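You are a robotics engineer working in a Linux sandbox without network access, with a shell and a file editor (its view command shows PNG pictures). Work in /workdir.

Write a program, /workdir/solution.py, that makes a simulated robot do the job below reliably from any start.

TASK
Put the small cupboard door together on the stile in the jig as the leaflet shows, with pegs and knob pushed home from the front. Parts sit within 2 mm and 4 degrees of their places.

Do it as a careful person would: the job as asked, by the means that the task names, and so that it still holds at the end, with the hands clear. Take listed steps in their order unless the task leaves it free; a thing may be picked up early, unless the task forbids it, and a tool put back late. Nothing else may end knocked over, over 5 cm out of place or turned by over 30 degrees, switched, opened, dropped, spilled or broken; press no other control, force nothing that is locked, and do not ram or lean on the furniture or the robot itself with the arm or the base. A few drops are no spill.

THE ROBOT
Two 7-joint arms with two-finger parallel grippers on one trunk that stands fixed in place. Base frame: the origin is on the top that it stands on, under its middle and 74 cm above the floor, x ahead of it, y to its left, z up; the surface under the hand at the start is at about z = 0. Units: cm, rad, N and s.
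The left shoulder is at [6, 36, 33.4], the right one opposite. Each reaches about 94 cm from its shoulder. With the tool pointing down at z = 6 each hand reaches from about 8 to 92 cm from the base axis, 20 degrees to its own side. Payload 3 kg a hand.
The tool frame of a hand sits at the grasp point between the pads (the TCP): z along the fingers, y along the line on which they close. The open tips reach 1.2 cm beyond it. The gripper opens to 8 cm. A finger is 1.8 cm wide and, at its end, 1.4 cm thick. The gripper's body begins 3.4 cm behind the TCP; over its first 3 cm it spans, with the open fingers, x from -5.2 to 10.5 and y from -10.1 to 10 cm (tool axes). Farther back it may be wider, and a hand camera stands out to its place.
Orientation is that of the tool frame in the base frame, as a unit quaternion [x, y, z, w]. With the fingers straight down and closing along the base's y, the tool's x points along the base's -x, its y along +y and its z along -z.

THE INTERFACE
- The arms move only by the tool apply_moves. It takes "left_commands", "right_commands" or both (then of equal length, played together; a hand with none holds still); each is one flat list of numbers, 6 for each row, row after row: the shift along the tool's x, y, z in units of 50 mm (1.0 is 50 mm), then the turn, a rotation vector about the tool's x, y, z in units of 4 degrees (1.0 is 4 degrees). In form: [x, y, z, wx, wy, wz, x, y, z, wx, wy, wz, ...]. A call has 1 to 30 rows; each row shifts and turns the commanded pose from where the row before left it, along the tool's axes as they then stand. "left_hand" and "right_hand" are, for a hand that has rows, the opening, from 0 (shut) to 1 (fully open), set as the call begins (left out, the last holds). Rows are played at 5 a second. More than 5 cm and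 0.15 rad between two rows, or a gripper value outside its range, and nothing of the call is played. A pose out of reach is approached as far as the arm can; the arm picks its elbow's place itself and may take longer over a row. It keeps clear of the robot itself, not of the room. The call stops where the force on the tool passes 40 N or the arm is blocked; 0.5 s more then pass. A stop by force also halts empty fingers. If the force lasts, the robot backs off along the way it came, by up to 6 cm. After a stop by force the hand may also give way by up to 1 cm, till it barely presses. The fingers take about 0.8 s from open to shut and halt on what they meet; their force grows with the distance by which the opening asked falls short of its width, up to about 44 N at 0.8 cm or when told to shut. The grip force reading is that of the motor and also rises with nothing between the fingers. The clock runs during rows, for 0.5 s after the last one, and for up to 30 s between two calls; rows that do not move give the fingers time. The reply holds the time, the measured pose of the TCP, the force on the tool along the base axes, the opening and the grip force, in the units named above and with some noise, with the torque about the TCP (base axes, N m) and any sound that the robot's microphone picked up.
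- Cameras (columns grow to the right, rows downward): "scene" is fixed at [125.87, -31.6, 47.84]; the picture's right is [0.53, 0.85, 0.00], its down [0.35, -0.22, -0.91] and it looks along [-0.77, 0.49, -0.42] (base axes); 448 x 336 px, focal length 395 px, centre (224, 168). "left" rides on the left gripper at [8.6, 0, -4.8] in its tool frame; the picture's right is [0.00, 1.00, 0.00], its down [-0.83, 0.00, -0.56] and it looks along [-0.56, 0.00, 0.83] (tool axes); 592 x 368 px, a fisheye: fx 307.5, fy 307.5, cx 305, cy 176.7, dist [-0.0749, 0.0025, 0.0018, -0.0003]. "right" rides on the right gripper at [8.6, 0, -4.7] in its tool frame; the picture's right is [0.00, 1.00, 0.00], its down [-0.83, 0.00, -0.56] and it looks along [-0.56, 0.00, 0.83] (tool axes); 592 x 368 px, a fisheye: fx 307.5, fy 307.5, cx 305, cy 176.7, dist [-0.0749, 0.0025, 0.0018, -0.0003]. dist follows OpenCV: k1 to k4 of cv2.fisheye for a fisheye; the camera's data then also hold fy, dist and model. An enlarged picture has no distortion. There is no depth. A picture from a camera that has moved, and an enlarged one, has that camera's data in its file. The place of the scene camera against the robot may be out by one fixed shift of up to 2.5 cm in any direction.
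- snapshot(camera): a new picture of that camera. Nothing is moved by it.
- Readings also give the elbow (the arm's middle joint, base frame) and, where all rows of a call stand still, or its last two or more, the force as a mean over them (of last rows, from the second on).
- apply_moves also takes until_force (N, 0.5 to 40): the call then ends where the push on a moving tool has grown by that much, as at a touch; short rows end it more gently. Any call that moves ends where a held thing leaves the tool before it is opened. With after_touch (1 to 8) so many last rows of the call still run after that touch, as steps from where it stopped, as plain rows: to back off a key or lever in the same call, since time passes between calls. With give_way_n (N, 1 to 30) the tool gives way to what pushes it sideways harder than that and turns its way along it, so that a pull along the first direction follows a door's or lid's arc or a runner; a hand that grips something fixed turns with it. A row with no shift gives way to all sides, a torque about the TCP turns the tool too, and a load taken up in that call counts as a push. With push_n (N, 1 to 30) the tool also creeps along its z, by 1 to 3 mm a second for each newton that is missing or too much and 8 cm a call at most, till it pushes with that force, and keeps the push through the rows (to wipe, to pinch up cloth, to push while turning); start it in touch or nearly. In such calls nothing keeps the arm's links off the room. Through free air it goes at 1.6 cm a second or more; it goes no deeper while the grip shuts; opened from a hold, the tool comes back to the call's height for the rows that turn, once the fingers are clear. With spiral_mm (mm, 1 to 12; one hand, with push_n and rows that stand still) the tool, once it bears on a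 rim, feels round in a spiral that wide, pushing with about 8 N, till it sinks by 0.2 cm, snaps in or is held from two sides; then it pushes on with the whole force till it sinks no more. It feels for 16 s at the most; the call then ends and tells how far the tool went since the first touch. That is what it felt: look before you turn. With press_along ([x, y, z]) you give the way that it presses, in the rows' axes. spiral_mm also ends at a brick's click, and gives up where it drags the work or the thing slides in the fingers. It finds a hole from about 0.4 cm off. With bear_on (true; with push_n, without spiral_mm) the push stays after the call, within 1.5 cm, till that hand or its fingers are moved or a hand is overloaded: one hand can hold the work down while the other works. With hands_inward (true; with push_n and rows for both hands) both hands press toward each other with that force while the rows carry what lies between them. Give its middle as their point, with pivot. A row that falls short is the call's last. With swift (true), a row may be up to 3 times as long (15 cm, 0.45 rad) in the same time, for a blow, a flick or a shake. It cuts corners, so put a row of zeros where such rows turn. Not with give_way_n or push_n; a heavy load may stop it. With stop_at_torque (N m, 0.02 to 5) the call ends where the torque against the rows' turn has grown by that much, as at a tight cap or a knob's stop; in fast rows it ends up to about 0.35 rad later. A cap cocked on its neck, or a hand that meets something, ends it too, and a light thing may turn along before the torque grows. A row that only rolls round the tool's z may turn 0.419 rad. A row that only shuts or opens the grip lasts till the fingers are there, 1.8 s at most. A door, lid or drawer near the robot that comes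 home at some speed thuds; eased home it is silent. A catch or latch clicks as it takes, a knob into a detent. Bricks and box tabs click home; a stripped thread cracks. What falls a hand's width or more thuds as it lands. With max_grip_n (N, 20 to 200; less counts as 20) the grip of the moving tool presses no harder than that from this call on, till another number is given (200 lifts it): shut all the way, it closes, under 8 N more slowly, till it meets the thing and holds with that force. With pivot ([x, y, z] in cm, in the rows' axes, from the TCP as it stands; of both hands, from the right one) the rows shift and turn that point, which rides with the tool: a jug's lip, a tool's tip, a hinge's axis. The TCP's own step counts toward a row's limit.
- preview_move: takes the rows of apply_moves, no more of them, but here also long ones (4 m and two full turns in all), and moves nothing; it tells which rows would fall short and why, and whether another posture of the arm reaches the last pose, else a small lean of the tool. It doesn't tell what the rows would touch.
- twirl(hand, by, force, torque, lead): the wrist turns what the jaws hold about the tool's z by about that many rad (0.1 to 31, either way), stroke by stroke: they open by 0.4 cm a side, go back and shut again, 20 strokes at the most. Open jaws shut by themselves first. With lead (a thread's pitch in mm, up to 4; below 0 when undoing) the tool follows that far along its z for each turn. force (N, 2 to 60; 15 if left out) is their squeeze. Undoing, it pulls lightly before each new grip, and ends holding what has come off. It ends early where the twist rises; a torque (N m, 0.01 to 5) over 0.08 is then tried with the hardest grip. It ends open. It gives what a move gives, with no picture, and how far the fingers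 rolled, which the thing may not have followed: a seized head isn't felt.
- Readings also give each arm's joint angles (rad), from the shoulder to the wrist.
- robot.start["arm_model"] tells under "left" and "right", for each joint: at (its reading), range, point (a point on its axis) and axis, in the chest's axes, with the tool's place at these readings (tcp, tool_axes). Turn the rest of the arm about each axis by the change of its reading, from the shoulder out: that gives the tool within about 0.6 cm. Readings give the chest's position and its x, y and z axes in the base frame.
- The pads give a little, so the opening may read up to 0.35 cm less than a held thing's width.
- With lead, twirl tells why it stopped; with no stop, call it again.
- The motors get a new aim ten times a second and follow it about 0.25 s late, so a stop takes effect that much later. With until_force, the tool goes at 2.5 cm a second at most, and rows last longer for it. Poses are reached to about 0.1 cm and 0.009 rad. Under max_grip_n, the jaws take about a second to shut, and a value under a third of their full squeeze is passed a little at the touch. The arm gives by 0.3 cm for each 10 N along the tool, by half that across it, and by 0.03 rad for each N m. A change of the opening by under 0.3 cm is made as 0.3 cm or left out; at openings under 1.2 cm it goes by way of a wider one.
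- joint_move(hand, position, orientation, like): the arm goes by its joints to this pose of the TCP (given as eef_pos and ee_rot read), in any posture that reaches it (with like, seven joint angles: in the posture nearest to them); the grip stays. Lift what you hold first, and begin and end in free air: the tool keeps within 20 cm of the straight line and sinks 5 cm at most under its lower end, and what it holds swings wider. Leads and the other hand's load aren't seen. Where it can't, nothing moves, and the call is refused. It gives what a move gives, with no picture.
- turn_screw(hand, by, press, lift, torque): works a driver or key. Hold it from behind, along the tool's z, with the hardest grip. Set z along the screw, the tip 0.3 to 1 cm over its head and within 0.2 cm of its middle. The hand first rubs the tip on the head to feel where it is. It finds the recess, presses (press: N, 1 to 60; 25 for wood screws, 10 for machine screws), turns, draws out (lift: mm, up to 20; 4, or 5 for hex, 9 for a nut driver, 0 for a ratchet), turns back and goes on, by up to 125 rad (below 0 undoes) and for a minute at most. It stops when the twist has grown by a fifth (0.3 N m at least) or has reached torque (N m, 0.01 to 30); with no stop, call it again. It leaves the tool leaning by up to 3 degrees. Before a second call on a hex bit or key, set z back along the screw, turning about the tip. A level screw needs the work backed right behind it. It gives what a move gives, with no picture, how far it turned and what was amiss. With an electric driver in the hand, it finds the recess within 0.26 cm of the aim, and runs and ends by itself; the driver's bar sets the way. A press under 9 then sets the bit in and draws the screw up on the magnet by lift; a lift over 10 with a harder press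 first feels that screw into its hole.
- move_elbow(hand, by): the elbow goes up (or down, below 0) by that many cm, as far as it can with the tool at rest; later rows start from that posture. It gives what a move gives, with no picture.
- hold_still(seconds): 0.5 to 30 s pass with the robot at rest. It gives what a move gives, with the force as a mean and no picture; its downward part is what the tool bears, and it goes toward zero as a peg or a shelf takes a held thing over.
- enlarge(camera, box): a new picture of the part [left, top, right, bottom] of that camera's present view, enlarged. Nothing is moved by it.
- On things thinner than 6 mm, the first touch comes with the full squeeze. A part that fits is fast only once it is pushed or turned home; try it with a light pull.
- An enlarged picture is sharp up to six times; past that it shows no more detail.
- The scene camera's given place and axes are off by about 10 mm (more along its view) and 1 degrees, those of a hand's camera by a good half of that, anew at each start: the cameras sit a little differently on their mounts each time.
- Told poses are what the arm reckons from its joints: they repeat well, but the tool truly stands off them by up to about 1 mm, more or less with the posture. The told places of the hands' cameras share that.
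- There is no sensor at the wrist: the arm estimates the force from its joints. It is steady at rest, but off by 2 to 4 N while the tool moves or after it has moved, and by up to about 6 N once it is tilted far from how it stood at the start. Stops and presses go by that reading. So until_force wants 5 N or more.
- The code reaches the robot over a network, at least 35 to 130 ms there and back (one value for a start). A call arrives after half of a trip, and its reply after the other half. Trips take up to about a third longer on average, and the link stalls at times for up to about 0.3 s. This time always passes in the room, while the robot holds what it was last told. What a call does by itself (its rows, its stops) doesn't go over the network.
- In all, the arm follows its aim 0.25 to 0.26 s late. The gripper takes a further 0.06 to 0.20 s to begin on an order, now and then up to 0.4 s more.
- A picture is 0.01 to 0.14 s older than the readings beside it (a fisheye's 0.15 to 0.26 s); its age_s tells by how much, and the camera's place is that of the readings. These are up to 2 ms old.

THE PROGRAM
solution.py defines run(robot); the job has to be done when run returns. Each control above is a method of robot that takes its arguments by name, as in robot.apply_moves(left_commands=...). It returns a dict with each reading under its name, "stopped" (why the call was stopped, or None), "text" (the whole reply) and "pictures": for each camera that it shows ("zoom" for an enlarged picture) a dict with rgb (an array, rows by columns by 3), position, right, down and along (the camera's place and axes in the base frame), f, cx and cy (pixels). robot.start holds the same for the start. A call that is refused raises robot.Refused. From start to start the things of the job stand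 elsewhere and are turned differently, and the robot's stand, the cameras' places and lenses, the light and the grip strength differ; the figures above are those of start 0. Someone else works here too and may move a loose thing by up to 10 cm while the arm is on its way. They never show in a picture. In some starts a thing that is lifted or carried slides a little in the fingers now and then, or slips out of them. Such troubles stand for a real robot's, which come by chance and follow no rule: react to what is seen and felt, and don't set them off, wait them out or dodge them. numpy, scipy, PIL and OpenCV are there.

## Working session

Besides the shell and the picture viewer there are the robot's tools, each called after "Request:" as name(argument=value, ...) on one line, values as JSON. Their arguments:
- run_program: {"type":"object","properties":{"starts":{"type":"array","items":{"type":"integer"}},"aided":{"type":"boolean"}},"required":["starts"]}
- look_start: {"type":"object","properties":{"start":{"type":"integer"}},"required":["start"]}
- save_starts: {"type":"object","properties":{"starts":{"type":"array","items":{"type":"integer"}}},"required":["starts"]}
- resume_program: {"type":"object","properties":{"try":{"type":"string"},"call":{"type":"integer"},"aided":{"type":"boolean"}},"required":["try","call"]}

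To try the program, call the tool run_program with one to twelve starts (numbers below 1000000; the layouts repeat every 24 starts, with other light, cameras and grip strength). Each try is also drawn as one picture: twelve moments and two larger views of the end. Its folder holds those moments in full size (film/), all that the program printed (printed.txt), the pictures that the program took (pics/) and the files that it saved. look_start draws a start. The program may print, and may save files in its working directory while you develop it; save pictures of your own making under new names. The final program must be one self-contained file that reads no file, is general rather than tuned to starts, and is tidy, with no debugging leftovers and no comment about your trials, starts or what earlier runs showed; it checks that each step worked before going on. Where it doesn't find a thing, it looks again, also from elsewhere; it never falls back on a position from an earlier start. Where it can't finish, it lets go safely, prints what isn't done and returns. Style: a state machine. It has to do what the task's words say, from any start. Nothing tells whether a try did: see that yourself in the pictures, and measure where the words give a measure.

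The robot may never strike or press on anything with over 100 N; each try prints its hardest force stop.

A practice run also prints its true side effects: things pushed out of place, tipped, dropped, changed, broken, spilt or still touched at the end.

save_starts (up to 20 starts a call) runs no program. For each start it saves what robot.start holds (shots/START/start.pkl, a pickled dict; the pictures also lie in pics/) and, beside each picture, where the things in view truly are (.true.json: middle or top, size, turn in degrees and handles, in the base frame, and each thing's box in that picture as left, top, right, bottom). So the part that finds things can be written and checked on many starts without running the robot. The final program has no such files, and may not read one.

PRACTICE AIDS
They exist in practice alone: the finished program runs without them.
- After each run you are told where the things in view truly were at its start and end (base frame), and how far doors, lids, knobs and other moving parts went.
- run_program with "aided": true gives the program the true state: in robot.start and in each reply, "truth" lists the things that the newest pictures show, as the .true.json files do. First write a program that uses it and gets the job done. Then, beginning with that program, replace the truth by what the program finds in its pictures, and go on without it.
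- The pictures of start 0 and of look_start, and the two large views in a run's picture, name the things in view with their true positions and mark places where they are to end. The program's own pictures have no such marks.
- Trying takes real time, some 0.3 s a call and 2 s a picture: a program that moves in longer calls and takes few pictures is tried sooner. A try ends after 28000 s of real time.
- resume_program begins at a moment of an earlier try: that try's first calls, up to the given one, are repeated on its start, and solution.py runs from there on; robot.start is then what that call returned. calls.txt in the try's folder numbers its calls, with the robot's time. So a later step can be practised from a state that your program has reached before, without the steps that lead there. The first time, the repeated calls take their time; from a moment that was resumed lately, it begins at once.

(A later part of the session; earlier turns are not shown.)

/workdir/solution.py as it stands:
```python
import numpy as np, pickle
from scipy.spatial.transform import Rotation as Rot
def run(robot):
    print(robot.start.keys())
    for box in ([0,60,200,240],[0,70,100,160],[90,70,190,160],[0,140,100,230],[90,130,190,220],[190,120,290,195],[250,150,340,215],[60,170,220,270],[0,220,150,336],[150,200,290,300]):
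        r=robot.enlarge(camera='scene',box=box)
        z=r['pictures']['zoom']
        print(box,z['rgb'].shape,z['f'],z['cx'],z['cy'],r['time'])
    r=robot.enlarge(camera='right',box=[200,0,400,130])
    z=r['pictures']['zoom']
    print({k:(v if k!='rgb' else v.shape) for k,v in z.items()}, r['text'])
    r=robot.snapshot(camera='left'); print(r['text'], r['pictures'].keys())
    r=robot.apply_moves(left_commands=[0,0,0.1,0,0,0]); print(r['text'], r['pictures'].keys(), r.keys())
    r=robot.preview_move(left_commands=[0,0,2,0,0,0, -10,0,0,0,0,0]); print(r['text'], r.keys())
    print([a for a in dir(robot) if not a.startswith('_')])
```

Request:
run_program(starts=[2], aided=true)

```text
start 2: the program crashed; ended at 0 s after 1 calls; force stops 0; side effects: none; picture: runs/004_start2/film.png
truly, at the start (base frame, cm): knob stile middle [61.9, 29.3, 3.0], turned 135.0 degrees; end rail middle [61.2, 2.6, 2.4], turned 135.0 degrees; middle rail middle [76.4, 7.7, 2.4], turned -134.0 degrees; end rail middle [63.5, 12.4, 2.4], turned 62.0 degrees; cherry door panel middle [33.6, 36.4, 6.5], turned 135.0 degrees; cherry door panel middle [28.3, 31.1, 6.5], turned 135.0 degrees; walnut peg middle [48.9, 42.5, 3.2], turned 135.0 degrees; walnut peg middle [45.7, 45.7, 3.2], turned 135.0 degrees; walnut peg middle [42.5, 48.9, 3.2], turned 135.0 degrees; walnut peg middle [39.4, 52.1, 3.2], turned 135.0 degrees; walnut door knob middle [39.8, 42.6, 3.2], turned 135.0 degrees; hinge stile middle [50.6, 18.0, 6.0], turned 135.0 degrees; door board middle [54.1, 21.6, 3.6], turned 135.0 degrees; cupboard door leaflet middle [27.4, 5.0, 13.3], turned 132.0 degrees
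truly, at the end (base frame, cm): knob stile middle [61.9, 29.3, 3.0], turned 135.0 degrees; end rail middle [61.2, 2.6, 2.4], turned 135.0 degrees; middle rail middle [76.4, 7.7, 2.4], turned -134.0 degrees; end rail middle [63.5, 12.4, 2.4], turned 62.0 degrees; cherry door panel middle [33.6, 36.4, 6.5], turned 135.0 degrees; cherry door panel middle [28.3, 31.1, 6.5], turned 135.0 degrees; walnut peg middle [48.9, 42.5, 3.2], turned 135.0 degrees; walnut peg middle [45.7, 45.7, 3.2], turned 135.0 degrees; walnut peg middle [42.5, 48.9, 3.2], turned 135.0 degrees; walnut peg middle [39.4, 52.1, 3.2], turned 135.0 degrees; walnut door knob middle [39.8, 42.6, 3.2], turned 135.0 degrees; hinge stile middle [50.6, 18.0, 6.0], turned 135.0 degrees; door board middle [54.1, 21.6, 3.6], turned 135.0 degrees; cupboard door leaflet middle [27.4, 5.0, 13.3], turned 132.0 degrees
dict_keys(['stopped', 'text', 'time', 'left_eef_pos', 'left_ee_rot', 'left_wrist_force', 'left_ft_torque', 'left_finger_gap', 'left_gripper_force', 'left_joint angles', 'left_elbow', 'right_eef_pos', 'right_ee_rot', 'right_wrist_force', 'right_ft_torque', 'right_finger_gap', 'right_gripper_force', 'right_joint angles', 'right_elbow', 'chest position', 'chest axes', 'truth', 'pictures', 'arm_model'])
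Traceback (most recent call last):
  File "solution.py", line 8, in run
    print(box,z['rgb'].shape,z['f'],z['cx'],z['cy'],r['time'])
                                                    ~^^^^^^^^
KeyError: 'time'
```

```bash
cd /workdir; sed -i "s/,r\['time'\])/,r.keys())/" solution.py
```

```text
(no output)
```

Request:
run_program(starts=[2], aided=true)

```text
start 2: the program ran to its end; ended at 2 s after 14 calls; force stops 0; side effects: none; picture: runs/005_start2/film.png
truly, at the start (base frame, cm): knob stile middle [61.9, 29.3, 3.0], turned 135.0 degrees; end rail middle [61.2, 2.6, 2.4], turned 135.0 degrees; middle rail middle [76.4, 7.7, 2.4], turned -134.0 degrees; end rail middle [63.5, 12.4, 2.4], turned 62.0 degrees; cherry door panel middle [33.6, 36.4, 6.5], turned 135.0 degrees; cherry door panel middle [28.3, 31.1, 6.5], turned 135.0 degrees; walnut peg middle [48.9, 42.5, 3.2], turned 135.0 degrees; walnut peg middle [45.7, 45.7, 3.2], turned 135.0 degrees; walnut peg middle [42.5, 48.9, 3.2], turned 135.0 degrees; walnut peg middle [39.4, 52.1, 3.2], turned 135.0 degrees; walnut door knob middle [39.8, 42.6, 3.2], turned 135.0 degrees; hinge stile middle [50.6, 18.0, 6.0], turned 135.0 degrees; door board middle [54.1, 21.6, 3.6], turned 135.0 degrees; cupboard door leaflet middle [27.4, 5.0, 13.3], turned 132.0 degrees
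truly, at the end (base frame, cm): knob stile middle [61.9, 29.3, 3.0], turned 135.0 degrees; end rail middle [61.2, 2.6, 2.4], turned 135.0 degrees; middle rail middle [76.4, 7.7, 2.4], turned -134.0 degrees; end rail middle [63.5, 12.4, 2.4], turned 62.0 degrees; cherry door panel middle [33.6, 36.4, 6.5], turned 135.0 degrees; cherry door panel middle [28.3, 31.1, 6.5], turned 135.0 degrees; walnut peg middle [48.9, 42.5, 3.2], turned 135.0 degrees; walnut peg middle [45.7, 45.7, 3.2], turned 135.0 degrees; walnut peg middle [42.5, 48.9, 3.2], turned 135.0 degrees; walnut peg middle [39.4, 52.1, 3.2], turned 135.0 degrees; walnut door knob middle [39.8, 42.6, 3.2], turned 135.0 degrees; hinge stile middle [50.6, 18.0, 6.0], turned 135.0 degrees; door board middle [54.1, 21.6, 3.6], turned 135.0 degrees; cupboard door leaflet middle [27.4, 5.0, 13.3], turned 132.0 degrees
ext', '4.48 times; it has an f, cx and cy of its own', 'truth', 'pictures'])
[250, 150, 340, 215] (336, 448, 3) 2189.3 -129.4 95.8 dict_keys(['stopped', 'text', '4.98 times; it has an f, cx and cy of its own', 'truth', 'pictures'])
[60, 170, 220, 270] (336, 448, 3) 1231.5 459.2 22.4 dict_keys(['stopped', 'text', '2.80 times; it has an f, cx and cy of its own', 'truth', 'pictures'])
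[0, 220, 150, 336] (336, 448, 3) 1274.0 648.8 -150.6 dict_keys(['stopped', 'text', '2.90 times; it has an f, cx and cy of its own', 'truth', 'pictures'])
[150, 200, 290, 300] (336, 448, 3) 1407.4 236.8 -94.4 dict_keys(['stopped', 'text', '3.20 times; it has an f, cx and cy of its own', 'truth', 'pictures'])
{'position': array([47.04,  6.45, 37.03]), 'right': array([-3.e-04,  1.e+00, -6.e-04]), 'down': array([8.263e-01, 5.000e-04, 5.631e-01]), 'along': array([ 5.631e-01, -4.000e-04, -8.263e-01]), 'f': 737.4, 'cx': 312.4, 'cy': 615.5, 'age_s': 0.184, 'rgb': (592, 592, 3)} 2.40 times; it has an f, cx and cy of its own
taken dict_keys(['left'])
time: 1.7
left_eef_pos: [43.2, 45.62, 36.63]
left_ee_rot: [0.0, 1.0, 0.0, -0.001]
left_wrist_force: [0.0, 0.8, 0.9]
left_ft_torque: [-0.13, -0.09, -0.04]
left_finger_gap: 7.99
left_gripper_force: 0.0
left_joint angles: [-0.255, -0.532, 0.002, 2.506, 0.002, 1.168, -0.253]
left_elbow: [-2.6, 33.69, 64.8]
right_eef_pos: [55.64, 6.4, 32.26]
right_ee_rot: [0.001, 1.0, 0.0, 0.0]
right_wrist_force: [0.0, 0.2, 0.1]
right_ft_torque: [-0.02, 0.0, 0.0]
right_finger_gap: 7.99
right_gripper_force: 0.1
right_joint angles: [0.639, 0.328, 0.079, 1.653, -0.028, 1.162, 0.726]
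right_elbow: [20.01, -24.8, 60.71]
left joints allow a turn about the tool's z of: [4.363, -3.316]
chest position: [-0.01, -0.02, 33.41]
chest axes: [[1.0, 0.0, 0.0], [0.0, 1.0, 0.0], [0.0, 0.0, 1.0]] dict_keys([]) dict_keys(['stopped', 'text', 'time', 'left_eef_pos', 'left_ee_rot', 'left_wrist_force', 'left_ft_torque', 'left_finger_gap', 'left_gripper_force', 'left_joint angles', 'left_elbow', 'right_eef_pos', 'right_ee_rot', 'right_wrist_force', 'right_ft_torque', 'right_finger_gap', 'right_gripper_force', 'right_joint angles', 'right_elbow', "left joints allow a turn about the tool's z of", 'chest position', 'chest axes', 'truth', 'pictures'])
left hand would fall short: row 2 (row 2: the arm is stretched; short by 8.4 cm and 0.0 rad; no clear posture reaches the last pose from here) dict_keys(['stopped', 'text', 'left hand would fall short', 'truth', 'pictures'])
['Refused', 'start']
```

```bash
cd /workdir; ls runs/005_start2 runs/005_start2/*/; cat runs/005_start2/calls.txt; cat > dev/mont.py <<'E'
import sys,cv2,numpy as np
out=sys.argv[1]; nc=int(sys.argv[2]); sc=float(sys.argv[3])
ims=[cv2.imread(f) for f in sys.argv[4:]]
ims=[cv2.resize(i,None,fx=sc,fy=sc,interpolation=cv2.INTER_CUBIC if sc>1 else cv2.INTER_AREA) for i in ims]
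h=max(i.shape[0] for i in ims); w=max(i.shape[1] for i in ims)
nr=(len(ims)+nc-1)//nc
M=np.zeros((nr*h,nc*w,3),np.uint8)
for k,i in enumerate(ims):
    r,c=divmod(k,nc); M[r*h:r*h+i.shape[0],c*w:c*w+i.shape[1]]=i
cv2.imwrite(out,M)
E
python3 dev/mont.py dev/m.png 2 2 $(ls runs/005_start2/pics/*zoom*.png | sed -n 2,5p); python3 dev/mont.py dev/m2.png 3 1.3 $(ls runs/005_start2/pics/*zoom*.png | sed -n 6,11p)
```

```text
runs/005_start2:
calls.txt
film
film.png
pics
printed.txt
solution.py

runs/005_start2/film/:
00_0s.png
01_0s.png
02_0s.png
03_0s.png
04_0s.png
05_0s.png
06_2s.png
07_2s.png
08_2s.png
09_2s.png
10_2s.png
11_2s.png

runs/005_start2/pics/:
000_left.json
000_left.png
000_right.json
000_right.png
000_scene.json
000_scene.png
001_zoom.json
001_zoom.png
002_zoom.json
002_zoom.png
003_zoom.json
003_zoom.png
004_zoom.json
004_zoom.png
005_zoom.json
005_zoom.png
006_zoom.json
006_zoom.png
007_zoom.json
007_zoom.png
008_zoom.json
008_zoom.png
009_zoom.json
009_zoom.png
010_zoom.json
010_zoom.png
011_zoom.json
011_zoom.png
012_left.json
012_left.png
1 0.1 s enlarge
2 0.1 s enlarge
3 0.2 s enlarge
4 0.3 s enlarge
5 0.4 s enlarge
6 0.5 s enlarge
7 0.6 s enlarge
8 0.6 s enlarge
9 0.7 s enlarge
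10 0.8 s enlarge
11 0.8 s enlarge
12 0.9 s snapshot
13 1.7 s apply_moves
14 1.8 s preview_move
```

View /workdir/dev/m.png

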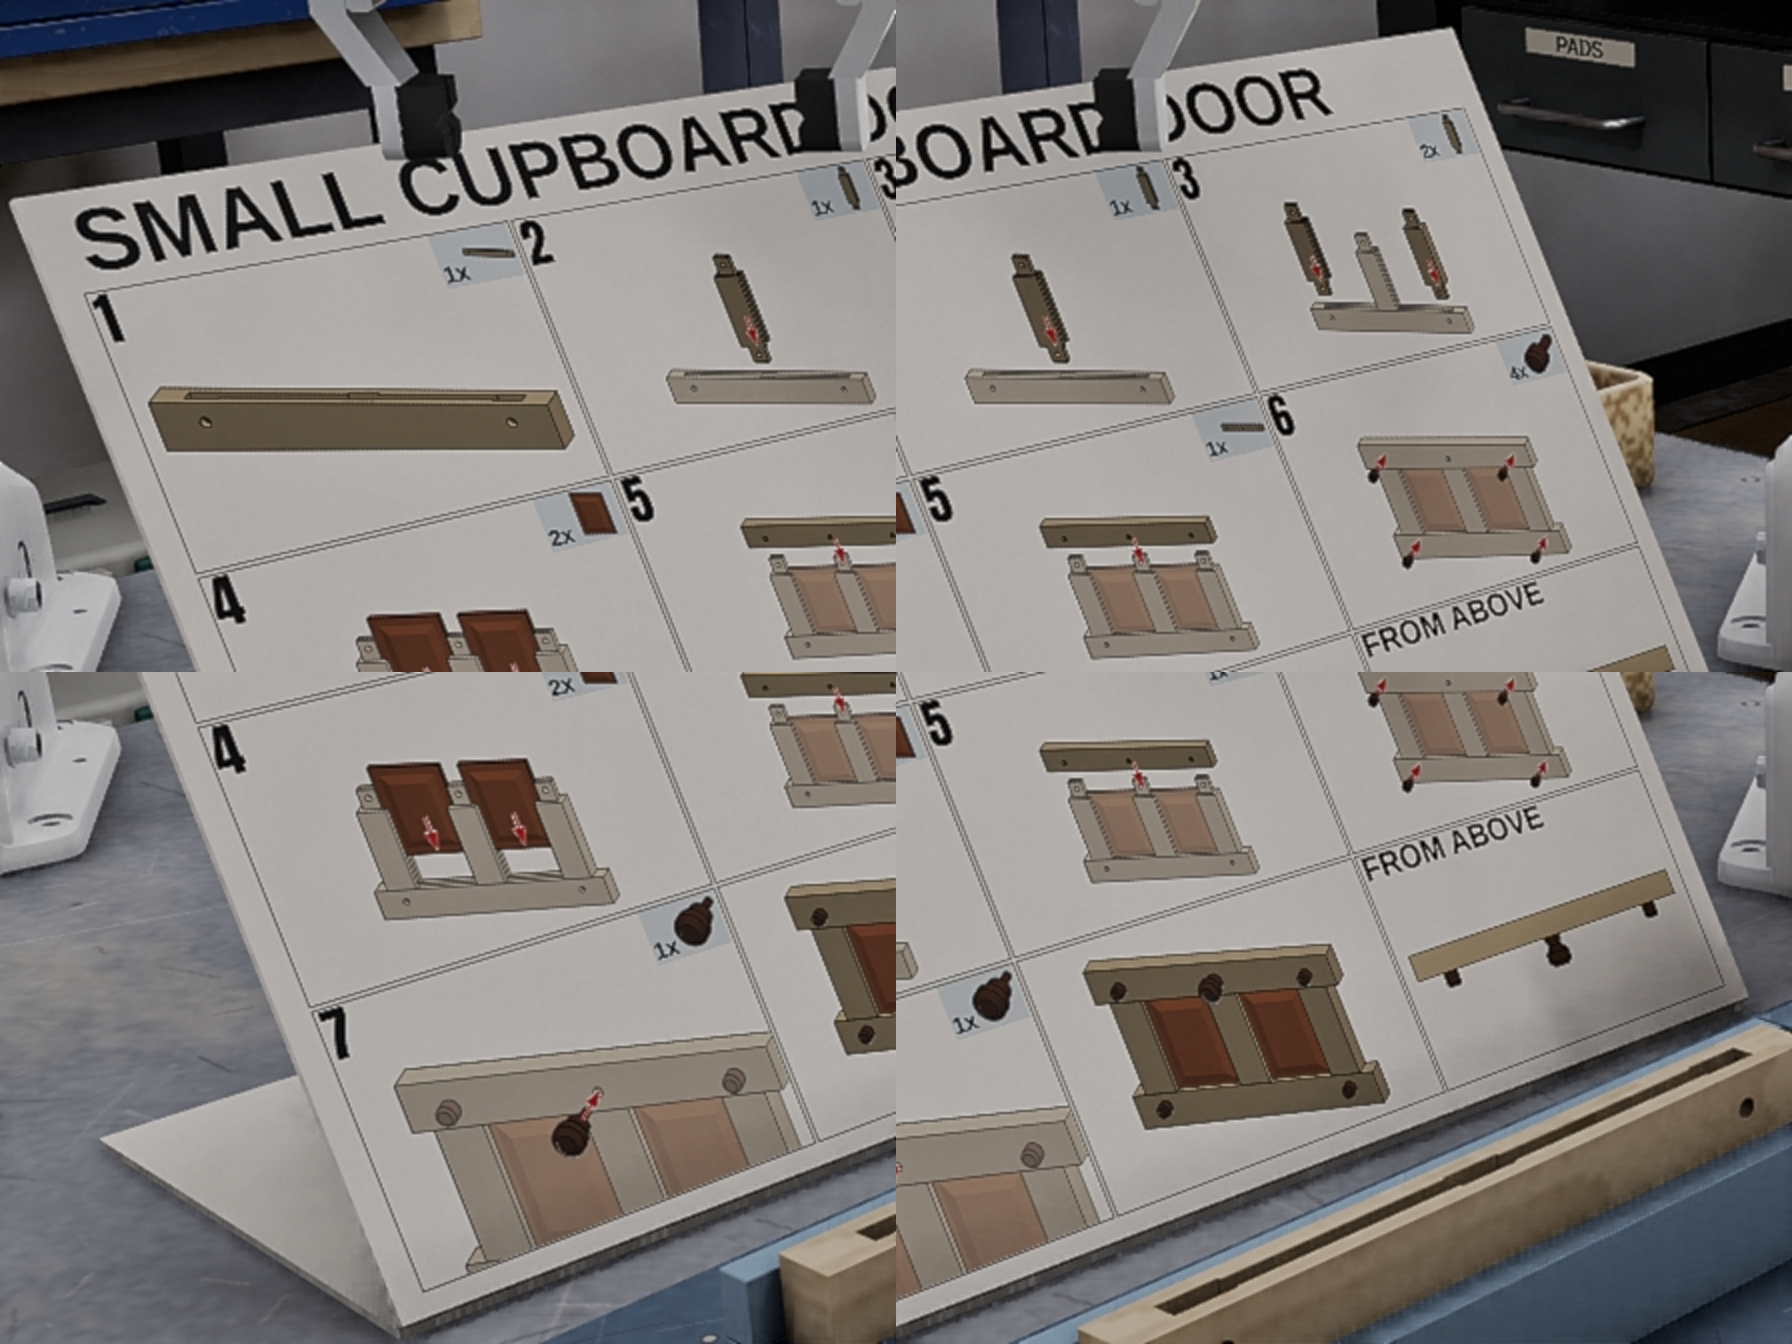

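View /workdir/dev/m2.png

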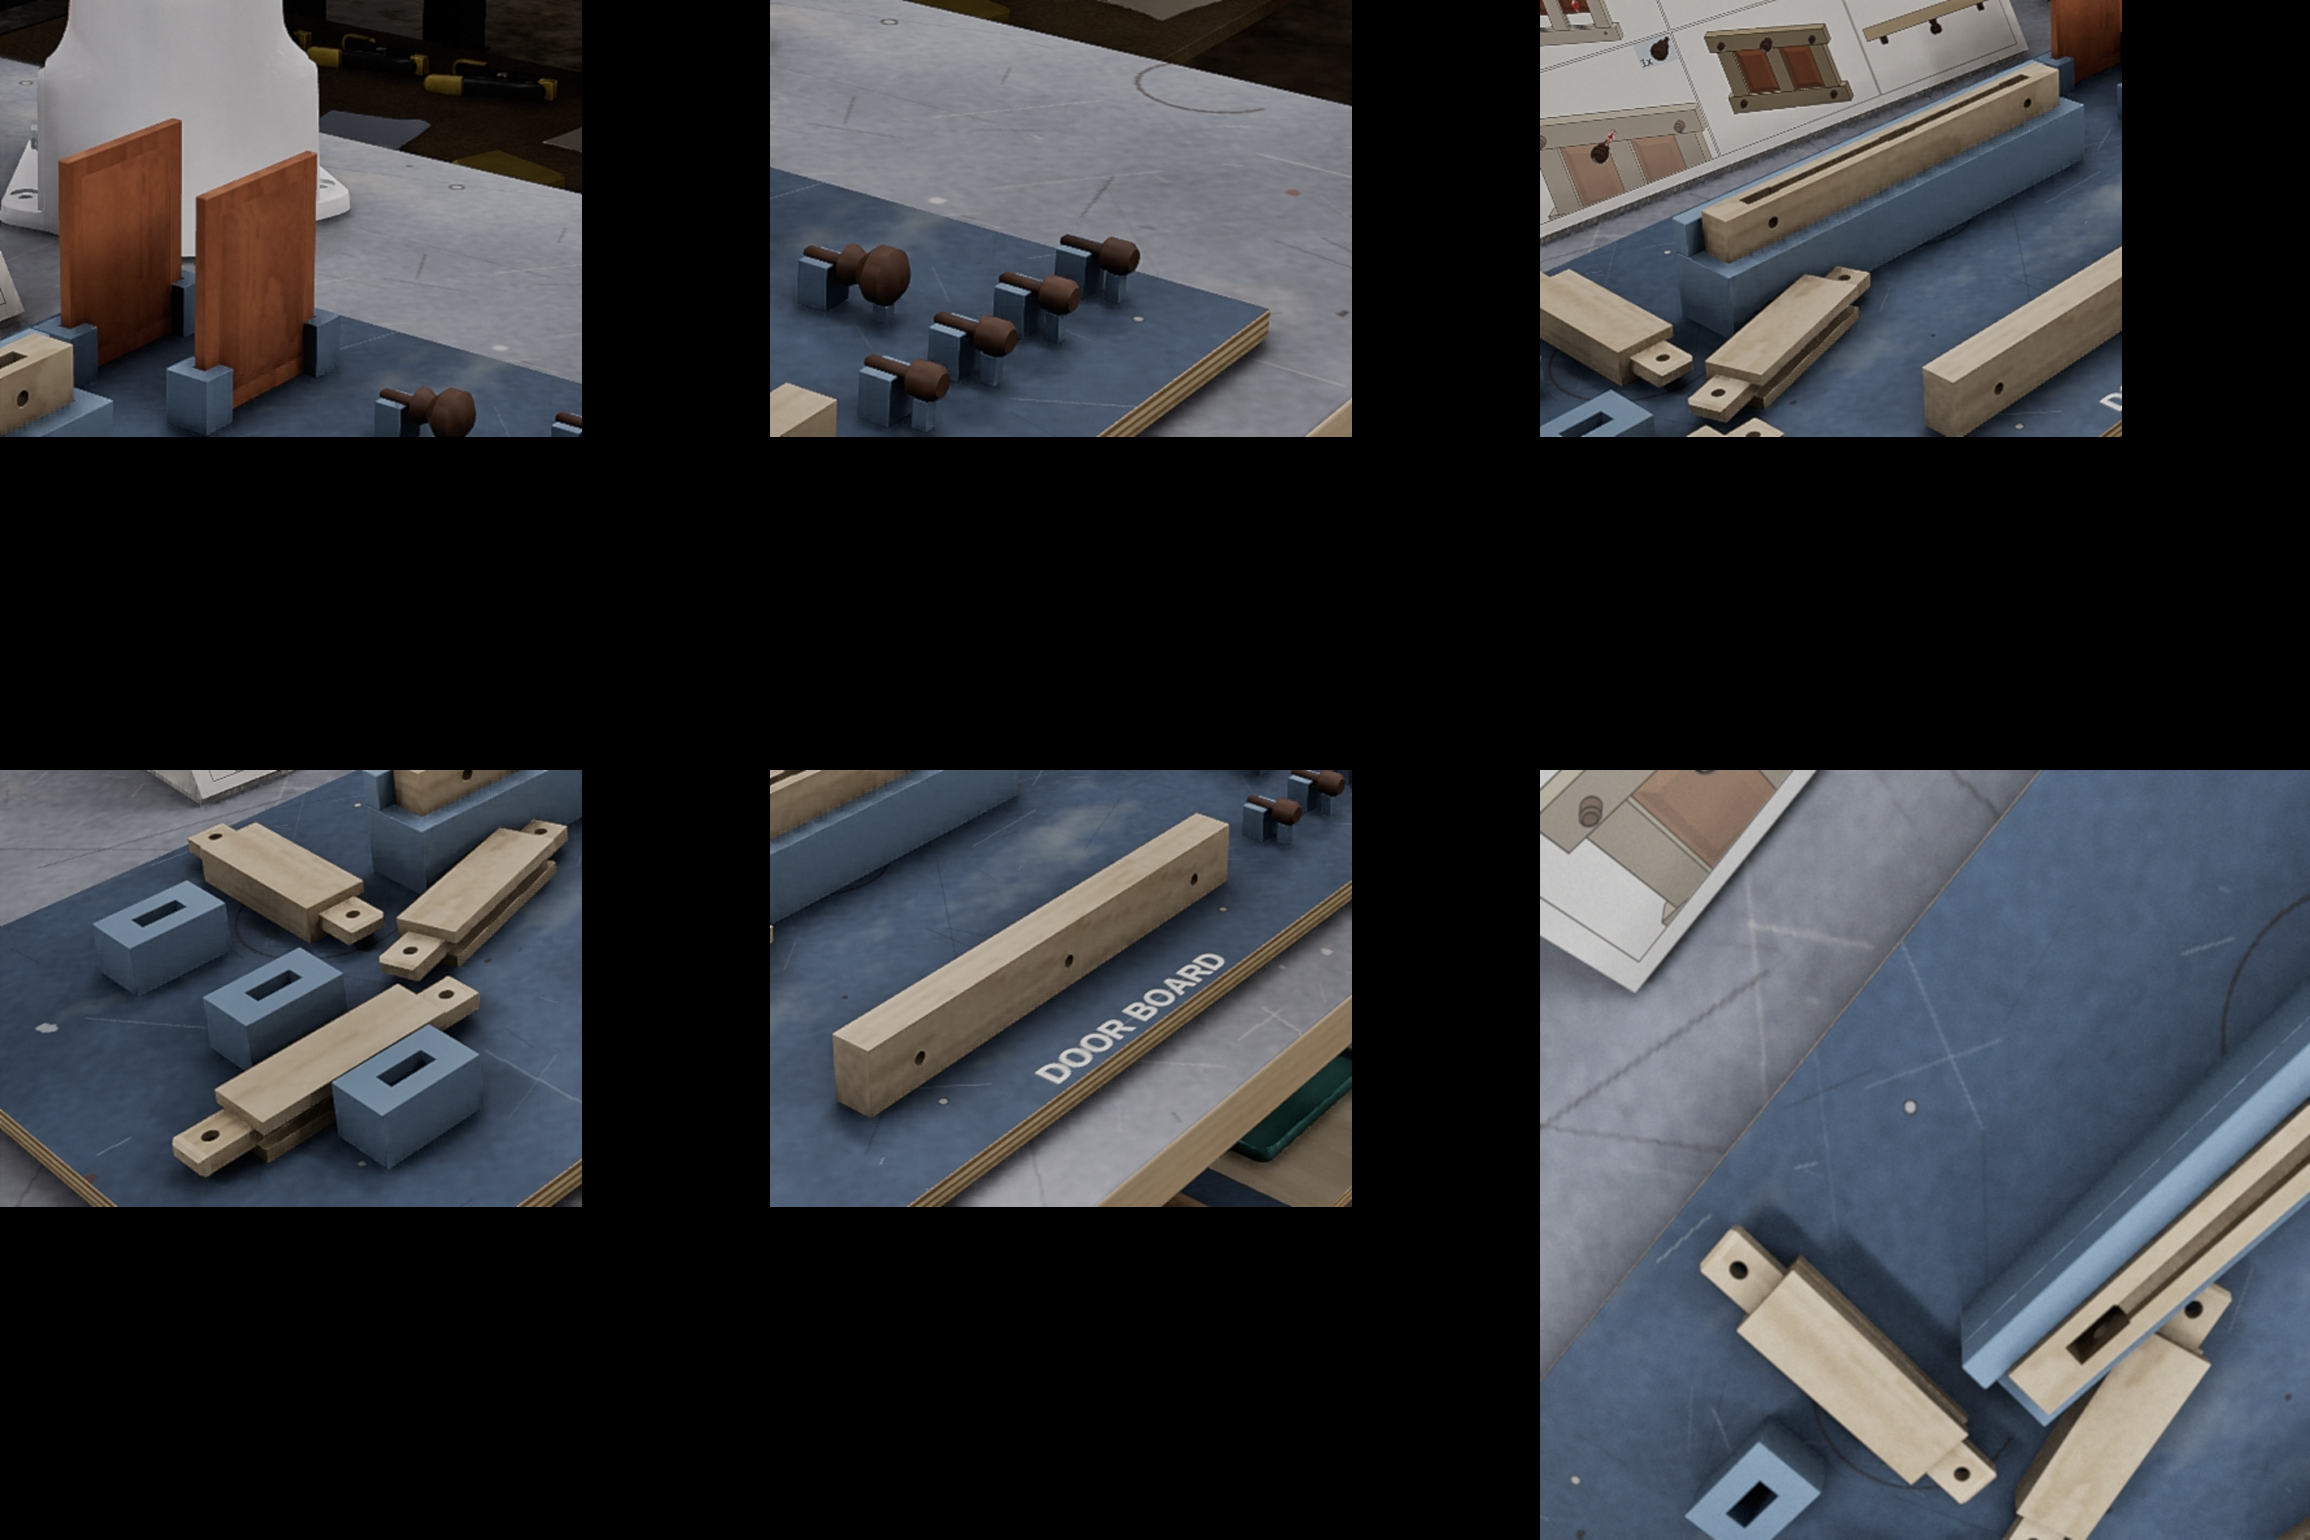

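```bash
cd /workdir; cat > dev/mini.py <<'E'
import numpy as np, pickle, math
from scipy.spatial.transform import Rotation as Rot
def pose(R,p):
    T=np.eye(4); T[:3,:3]=R; T[:3,3]=p; return T
def rz(a): return Rot.from_rotvec([0,0,a]).as_matrix()
def ry(a): return Rot.from_rotvec([0,a,0]).as_matrix()
def rx(a): return Rot.from_rotvec([a,0,0]).as_matrix()
inv=np.linalg.inv
class Bot:
    def __init__(s,robot):
        s.r=robot; s.last=robot.start; s.log=[]
    def T(s,h): return pose(Rot.from_quat(s.last[h+'_ee_rot']).as_matrix(),s.last[h+'_eef_pos'])
    def rows(s,A,B,step=4.0,ang=0.13):
        rv=Rot.from_matrix(A[:3,:3].T@B[:3,:3]).as_rotvec()
        n=max(1,math.ceil(np.linalg.norm(B[:3,3]-A[:3,3])/step),math.ceil(np.linalg.norm(rv)/ang))
        out=[]
        for k in range(n):
            R=A[:3,:3]@Rot.from_rotvec(rv*k/n).as_matrix()
            out.append(list(R.T@(B[:3,3]-A[:3,3])/n/5)+list(rv/n/np.radians(4)))
        return out
    def go(s,h,B,step=4.0,ang=0.13,**kw):
        rows=s.rows(s.T(h),B,step,ang)
        for i in range(0,len(rows),30):
            s.last=s.r.apply_moves(**{h+'_commands':[float(x) for r in rows[i:i+30] for x in r]},**kw)
            if s.last['stopped']: print('stopped',s.last['stopped']); break
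        E=inv(B)@s.T(h)
        print('go',h,'err',np.round(E[:3,3],2),np.round(Rot.from_matrix(E[:3,:3]).as_rotvec(),4),'q',s.last[h+'_joint angles'],'F',s.last[h+'_wrist_force'],'t',s.last['time'])
    def jm(s,h,B,like=None):
        kw={} if like is None else {'like':[float(x) for x in like]}
        try:
            s.last=s.r.joint_move(hand=h,position=[float(x) for x in B[:3,3]],orientation=[float(x) for x in Rot.from_matrix(B[:3,:3]).as_quat()],**kw)
        except s.r.Refused as e:
            print('refused',e); return False
        E=inv(B)@s.T(h)
        print('jm',h,'err',np.round(E[:3,3],2),np.round(Rot.from_matrix(E[:3,:3]).as_rotvec(),4),'q',s.last[h+'_joint angles'],'F',s.last[h+'_wrist_force'],'t',s.last['time'])
        return True
    def zoom(s,cam,box,tag=''):
        r=s.r.enlarge(camera=cam,box=[int(b) for b in box]); p=r['pictures']['zoom']
        s.log.append(dict(cam=cam,tag=tag,pic=p,read={k:v for k,v in s.last.items() if k not in('pictures',)},truth=r.get('truth'))); return p
    def snap(s,cam,tag=''):
        r=s.r.snapshot(camera=cam); p=r['pictures'][cam]
        s.log.append(dict(cam=cam,tag=tag,pic=p,read={k:v for k,v in s.last.items() if k not in('pictures',)},truth=r.get('truth'))); return p
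    def save(s): pickle.dump(s.log,open('log.pkl','wb'))
CAMR=np.array([[0,1,0],[-0.827,0,-0.562],[-0.562,0,0.827]]).T
CAMT=pose(Rot.from_matrix(CAMR).as_matrix(),[8.6,0,-4.75])
def look(eye,at,down):
    a=np.array(at,float)-eye; a/=np.linalg.norm(a)
    d=np.array(down,float); d-=a*(d@a); d/=np.linalg.norm(d)
    return pose(np.array([np.cross(d,a),d,a]).T,eye)@inv(CAMT)
def sproj(p,X):
    d=np.array(X)-p['position']; return np.array([p['cx']+p['f']*(d@p['right'])/(d@p['along']),p['cy']+p['f']*(d@p['down'])/(d@p['along'])])
E
cat dev/mini.py > solution.py; cat >> solution.py <<'E'
def run(robot):
    b=Bot(robot); sc=robot.start['pictures']['scene']
    # hand shape from the scene camera
    P=np.array([72,-10,24.])
    view=sc['position']-P; az=math.atan2(view[1],view[0])
    b.go('left',pose(b.T('left')[:3,:3],[45,45,40]))
    for d in (0,np.pi/2):
        T=pose(rz(az+d)@np.diag([-1,1,-1.]),P+[0,0,8]); b.go('right',T)
        c=sproj(sc,P+[0,0,17]); b.zoom('scene',[c[0]-110,max(0,c[1]-80),c[0]+110,c[1]+85])
    b.go('right',pose(np.diag([-1,1,-1.]),[55,0,35]))
    # from the other hand
    Tr=b.T('right')
    b.jm('left',look(np.array([55,42,41.]),[55,0,41],[0,0,-1]))
    b.zoom('left',[205,77,405,277]); b.snap('left')
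    b.go('right',pose(rz(np.pi/2)@np.diag([-1,1,-1.]),[55,0,35]))
    b.zoom('left',[205,77,405,277])
    b.go('right',b.T('right'),right_hand=0.15); b.last=robot.hold_still(seconds=1)
    b.zoom('left',[205,77,405,277]); b.snap('right')
    b.save()
E
```

```text
(no output)
```

Request:
run_program(starts=[26], aided=true)

```text
start 26: the program ran to its end; ended at 15 s after 15 calls; force stops 0; side effects: none; picture: runs/006_start26/film.png
truly, at the start (base frame, cm): knob stile middle [61.9, 29.3, 3.0], turned 135.0 degrees; end rail middle [61.2, 2.6, 2.4], turned 135.0 degrees; middle rail middle [76.4, 7.7, 2.4], turned -134.0 degrees; end rail middle [63.5, 12.4, 2.4], turned 62.0 degrees; cherry door panel middle [33.6, 36.4, 6.5], turned 135.0 degrees; cherry door panel middle [28.3, 31.1, 6.5], turned 135.0 degrees; walnut peg middle [48.9, 42.5, 3.2], turned 135.0 degrees; walnut peg middle [45.7, 45.7, 3.2], turned 135.0 degrees; walnut peg middle [42.5, 48.9, 3.2], turned 135.0 degrees; walnut peg middle [39.4, 52.1, 3.2], turned 135.0 degrees; walnut door knob middle [39.8, 42.6, 3.2], turned 135.0 degrees; hinge stile middle [50.6, 18.0, 6.0], turned 135.0 degrees; door board middle [54.1, 21.6, 3.6], turned 135.0 degrees; cupboard door leaflet middle [27.4, 5.0, 13.3], turned 132.0 degrees
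truly, at the end (base frame, cm): knob stile middle [61.9, 29.3, 3.0], turned 135.0 degrees; end rail middle [61.2, 2.6, 2.4], turned 135.0 degrees; middle rail middle [76.4, 7.7, 2.4], turned -134.0 degrees; end rail middle [63.5, 12.4, 2.4], turned 62.0 degrees; cherry door panel middle [33.6, 36.4, 6.5], turned 135.0 degrees; cherry door panel middle [28.3, 31.1, 6.5], turned 135.0 degrees; walnut peg middle [48.9, 42.5, 3.2], turned 135.0 degrees; walnut peg middle [45.7, 45.7, 3.2], turned 135.0 degrees; walnut peg middle [42.5, 48.9, 3.2], turned 135.0 degrees; walnut peg middle [39.4, 52.1, 3.2], turned 135.0 degrees; walnut door knob middle [39.8, 42.6, 3.2], turned 135.0 degrees; hinge stile middle [50.6, 18.0, 6.0], turned 135.0 degrees; door board middle [54.1, 21.6, 3.6], turned 135.0 degrees
go left err [ 0.06  0.01 -0.01] [-0.002 -0.002  0.   ] q [-0.248, -0.499, 0.017, 2.393, 0.009, 1.246, -0.236] F [0.7, -2.4, 0.7] t 1.1
go right err [-0.01  0.01 -0.03] [ 0.      0.     -0.0031] q [0.183, 0.541, 0.258, 1.351, -0.136, 1.269, -1.539] F [0.1, -0.6, -0.6] t 4.9
go right err [ 0.02 -0.01 -0.02] [-0.0043  0.0011  0.0019] q [0.012, 0.576, 0.499, 1.349, -0.279, 1.283, -3.033] F [-1.7, 0.6, 1.5] t 8.2
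go right err [-9.49 -5.59  1.56] [-0.0022  0.0022  1.5227] q [-0.412, 1.501, 1.969, 1.503, -1.522, 1.969, -3.644] F [-2.1, -0.4, -1.7] t 11.2
refused it found no way there; nothing moved
go right err [ 5.57 -9.48  1.56] [-2.2000e-03  2.2000e-03  3.0935e+00] q [-0.41, 1.501, 1.969, 1.501, -1.522, 1.97, -3.643] F [-0.8, -0.1, -0.7] t 12.1
go right err [ 0.   -0.01  0.01] [-0.  0. -0.] q [-0.41, 1.501, 1.967, 1.503, -1.522, 1.97, -3.643] F [-0.8, -0.1, -0.7] t 13.5
```

```bash
cd /workdir; ls runs/006_start26 runs/006_start26/pics | grep -v json | tr '\n' ' '; python3 dev/mont.py dev/m.png 2 1.6 $(ls runs/006_start26/pics/*zoom*.png | sed -n 1,2p)
```

```text
runs/006_start26: calls.txt film film.png log.pkl pics printed.txt solution.py  runs/006_start26/pics: 000_left.png 000_right.png 000_scene.png 003_zoom.png 006_zoom.png 009_zoom.png 010_left.png 012_zoom.png 016_zoom.png 017_right.png 
```

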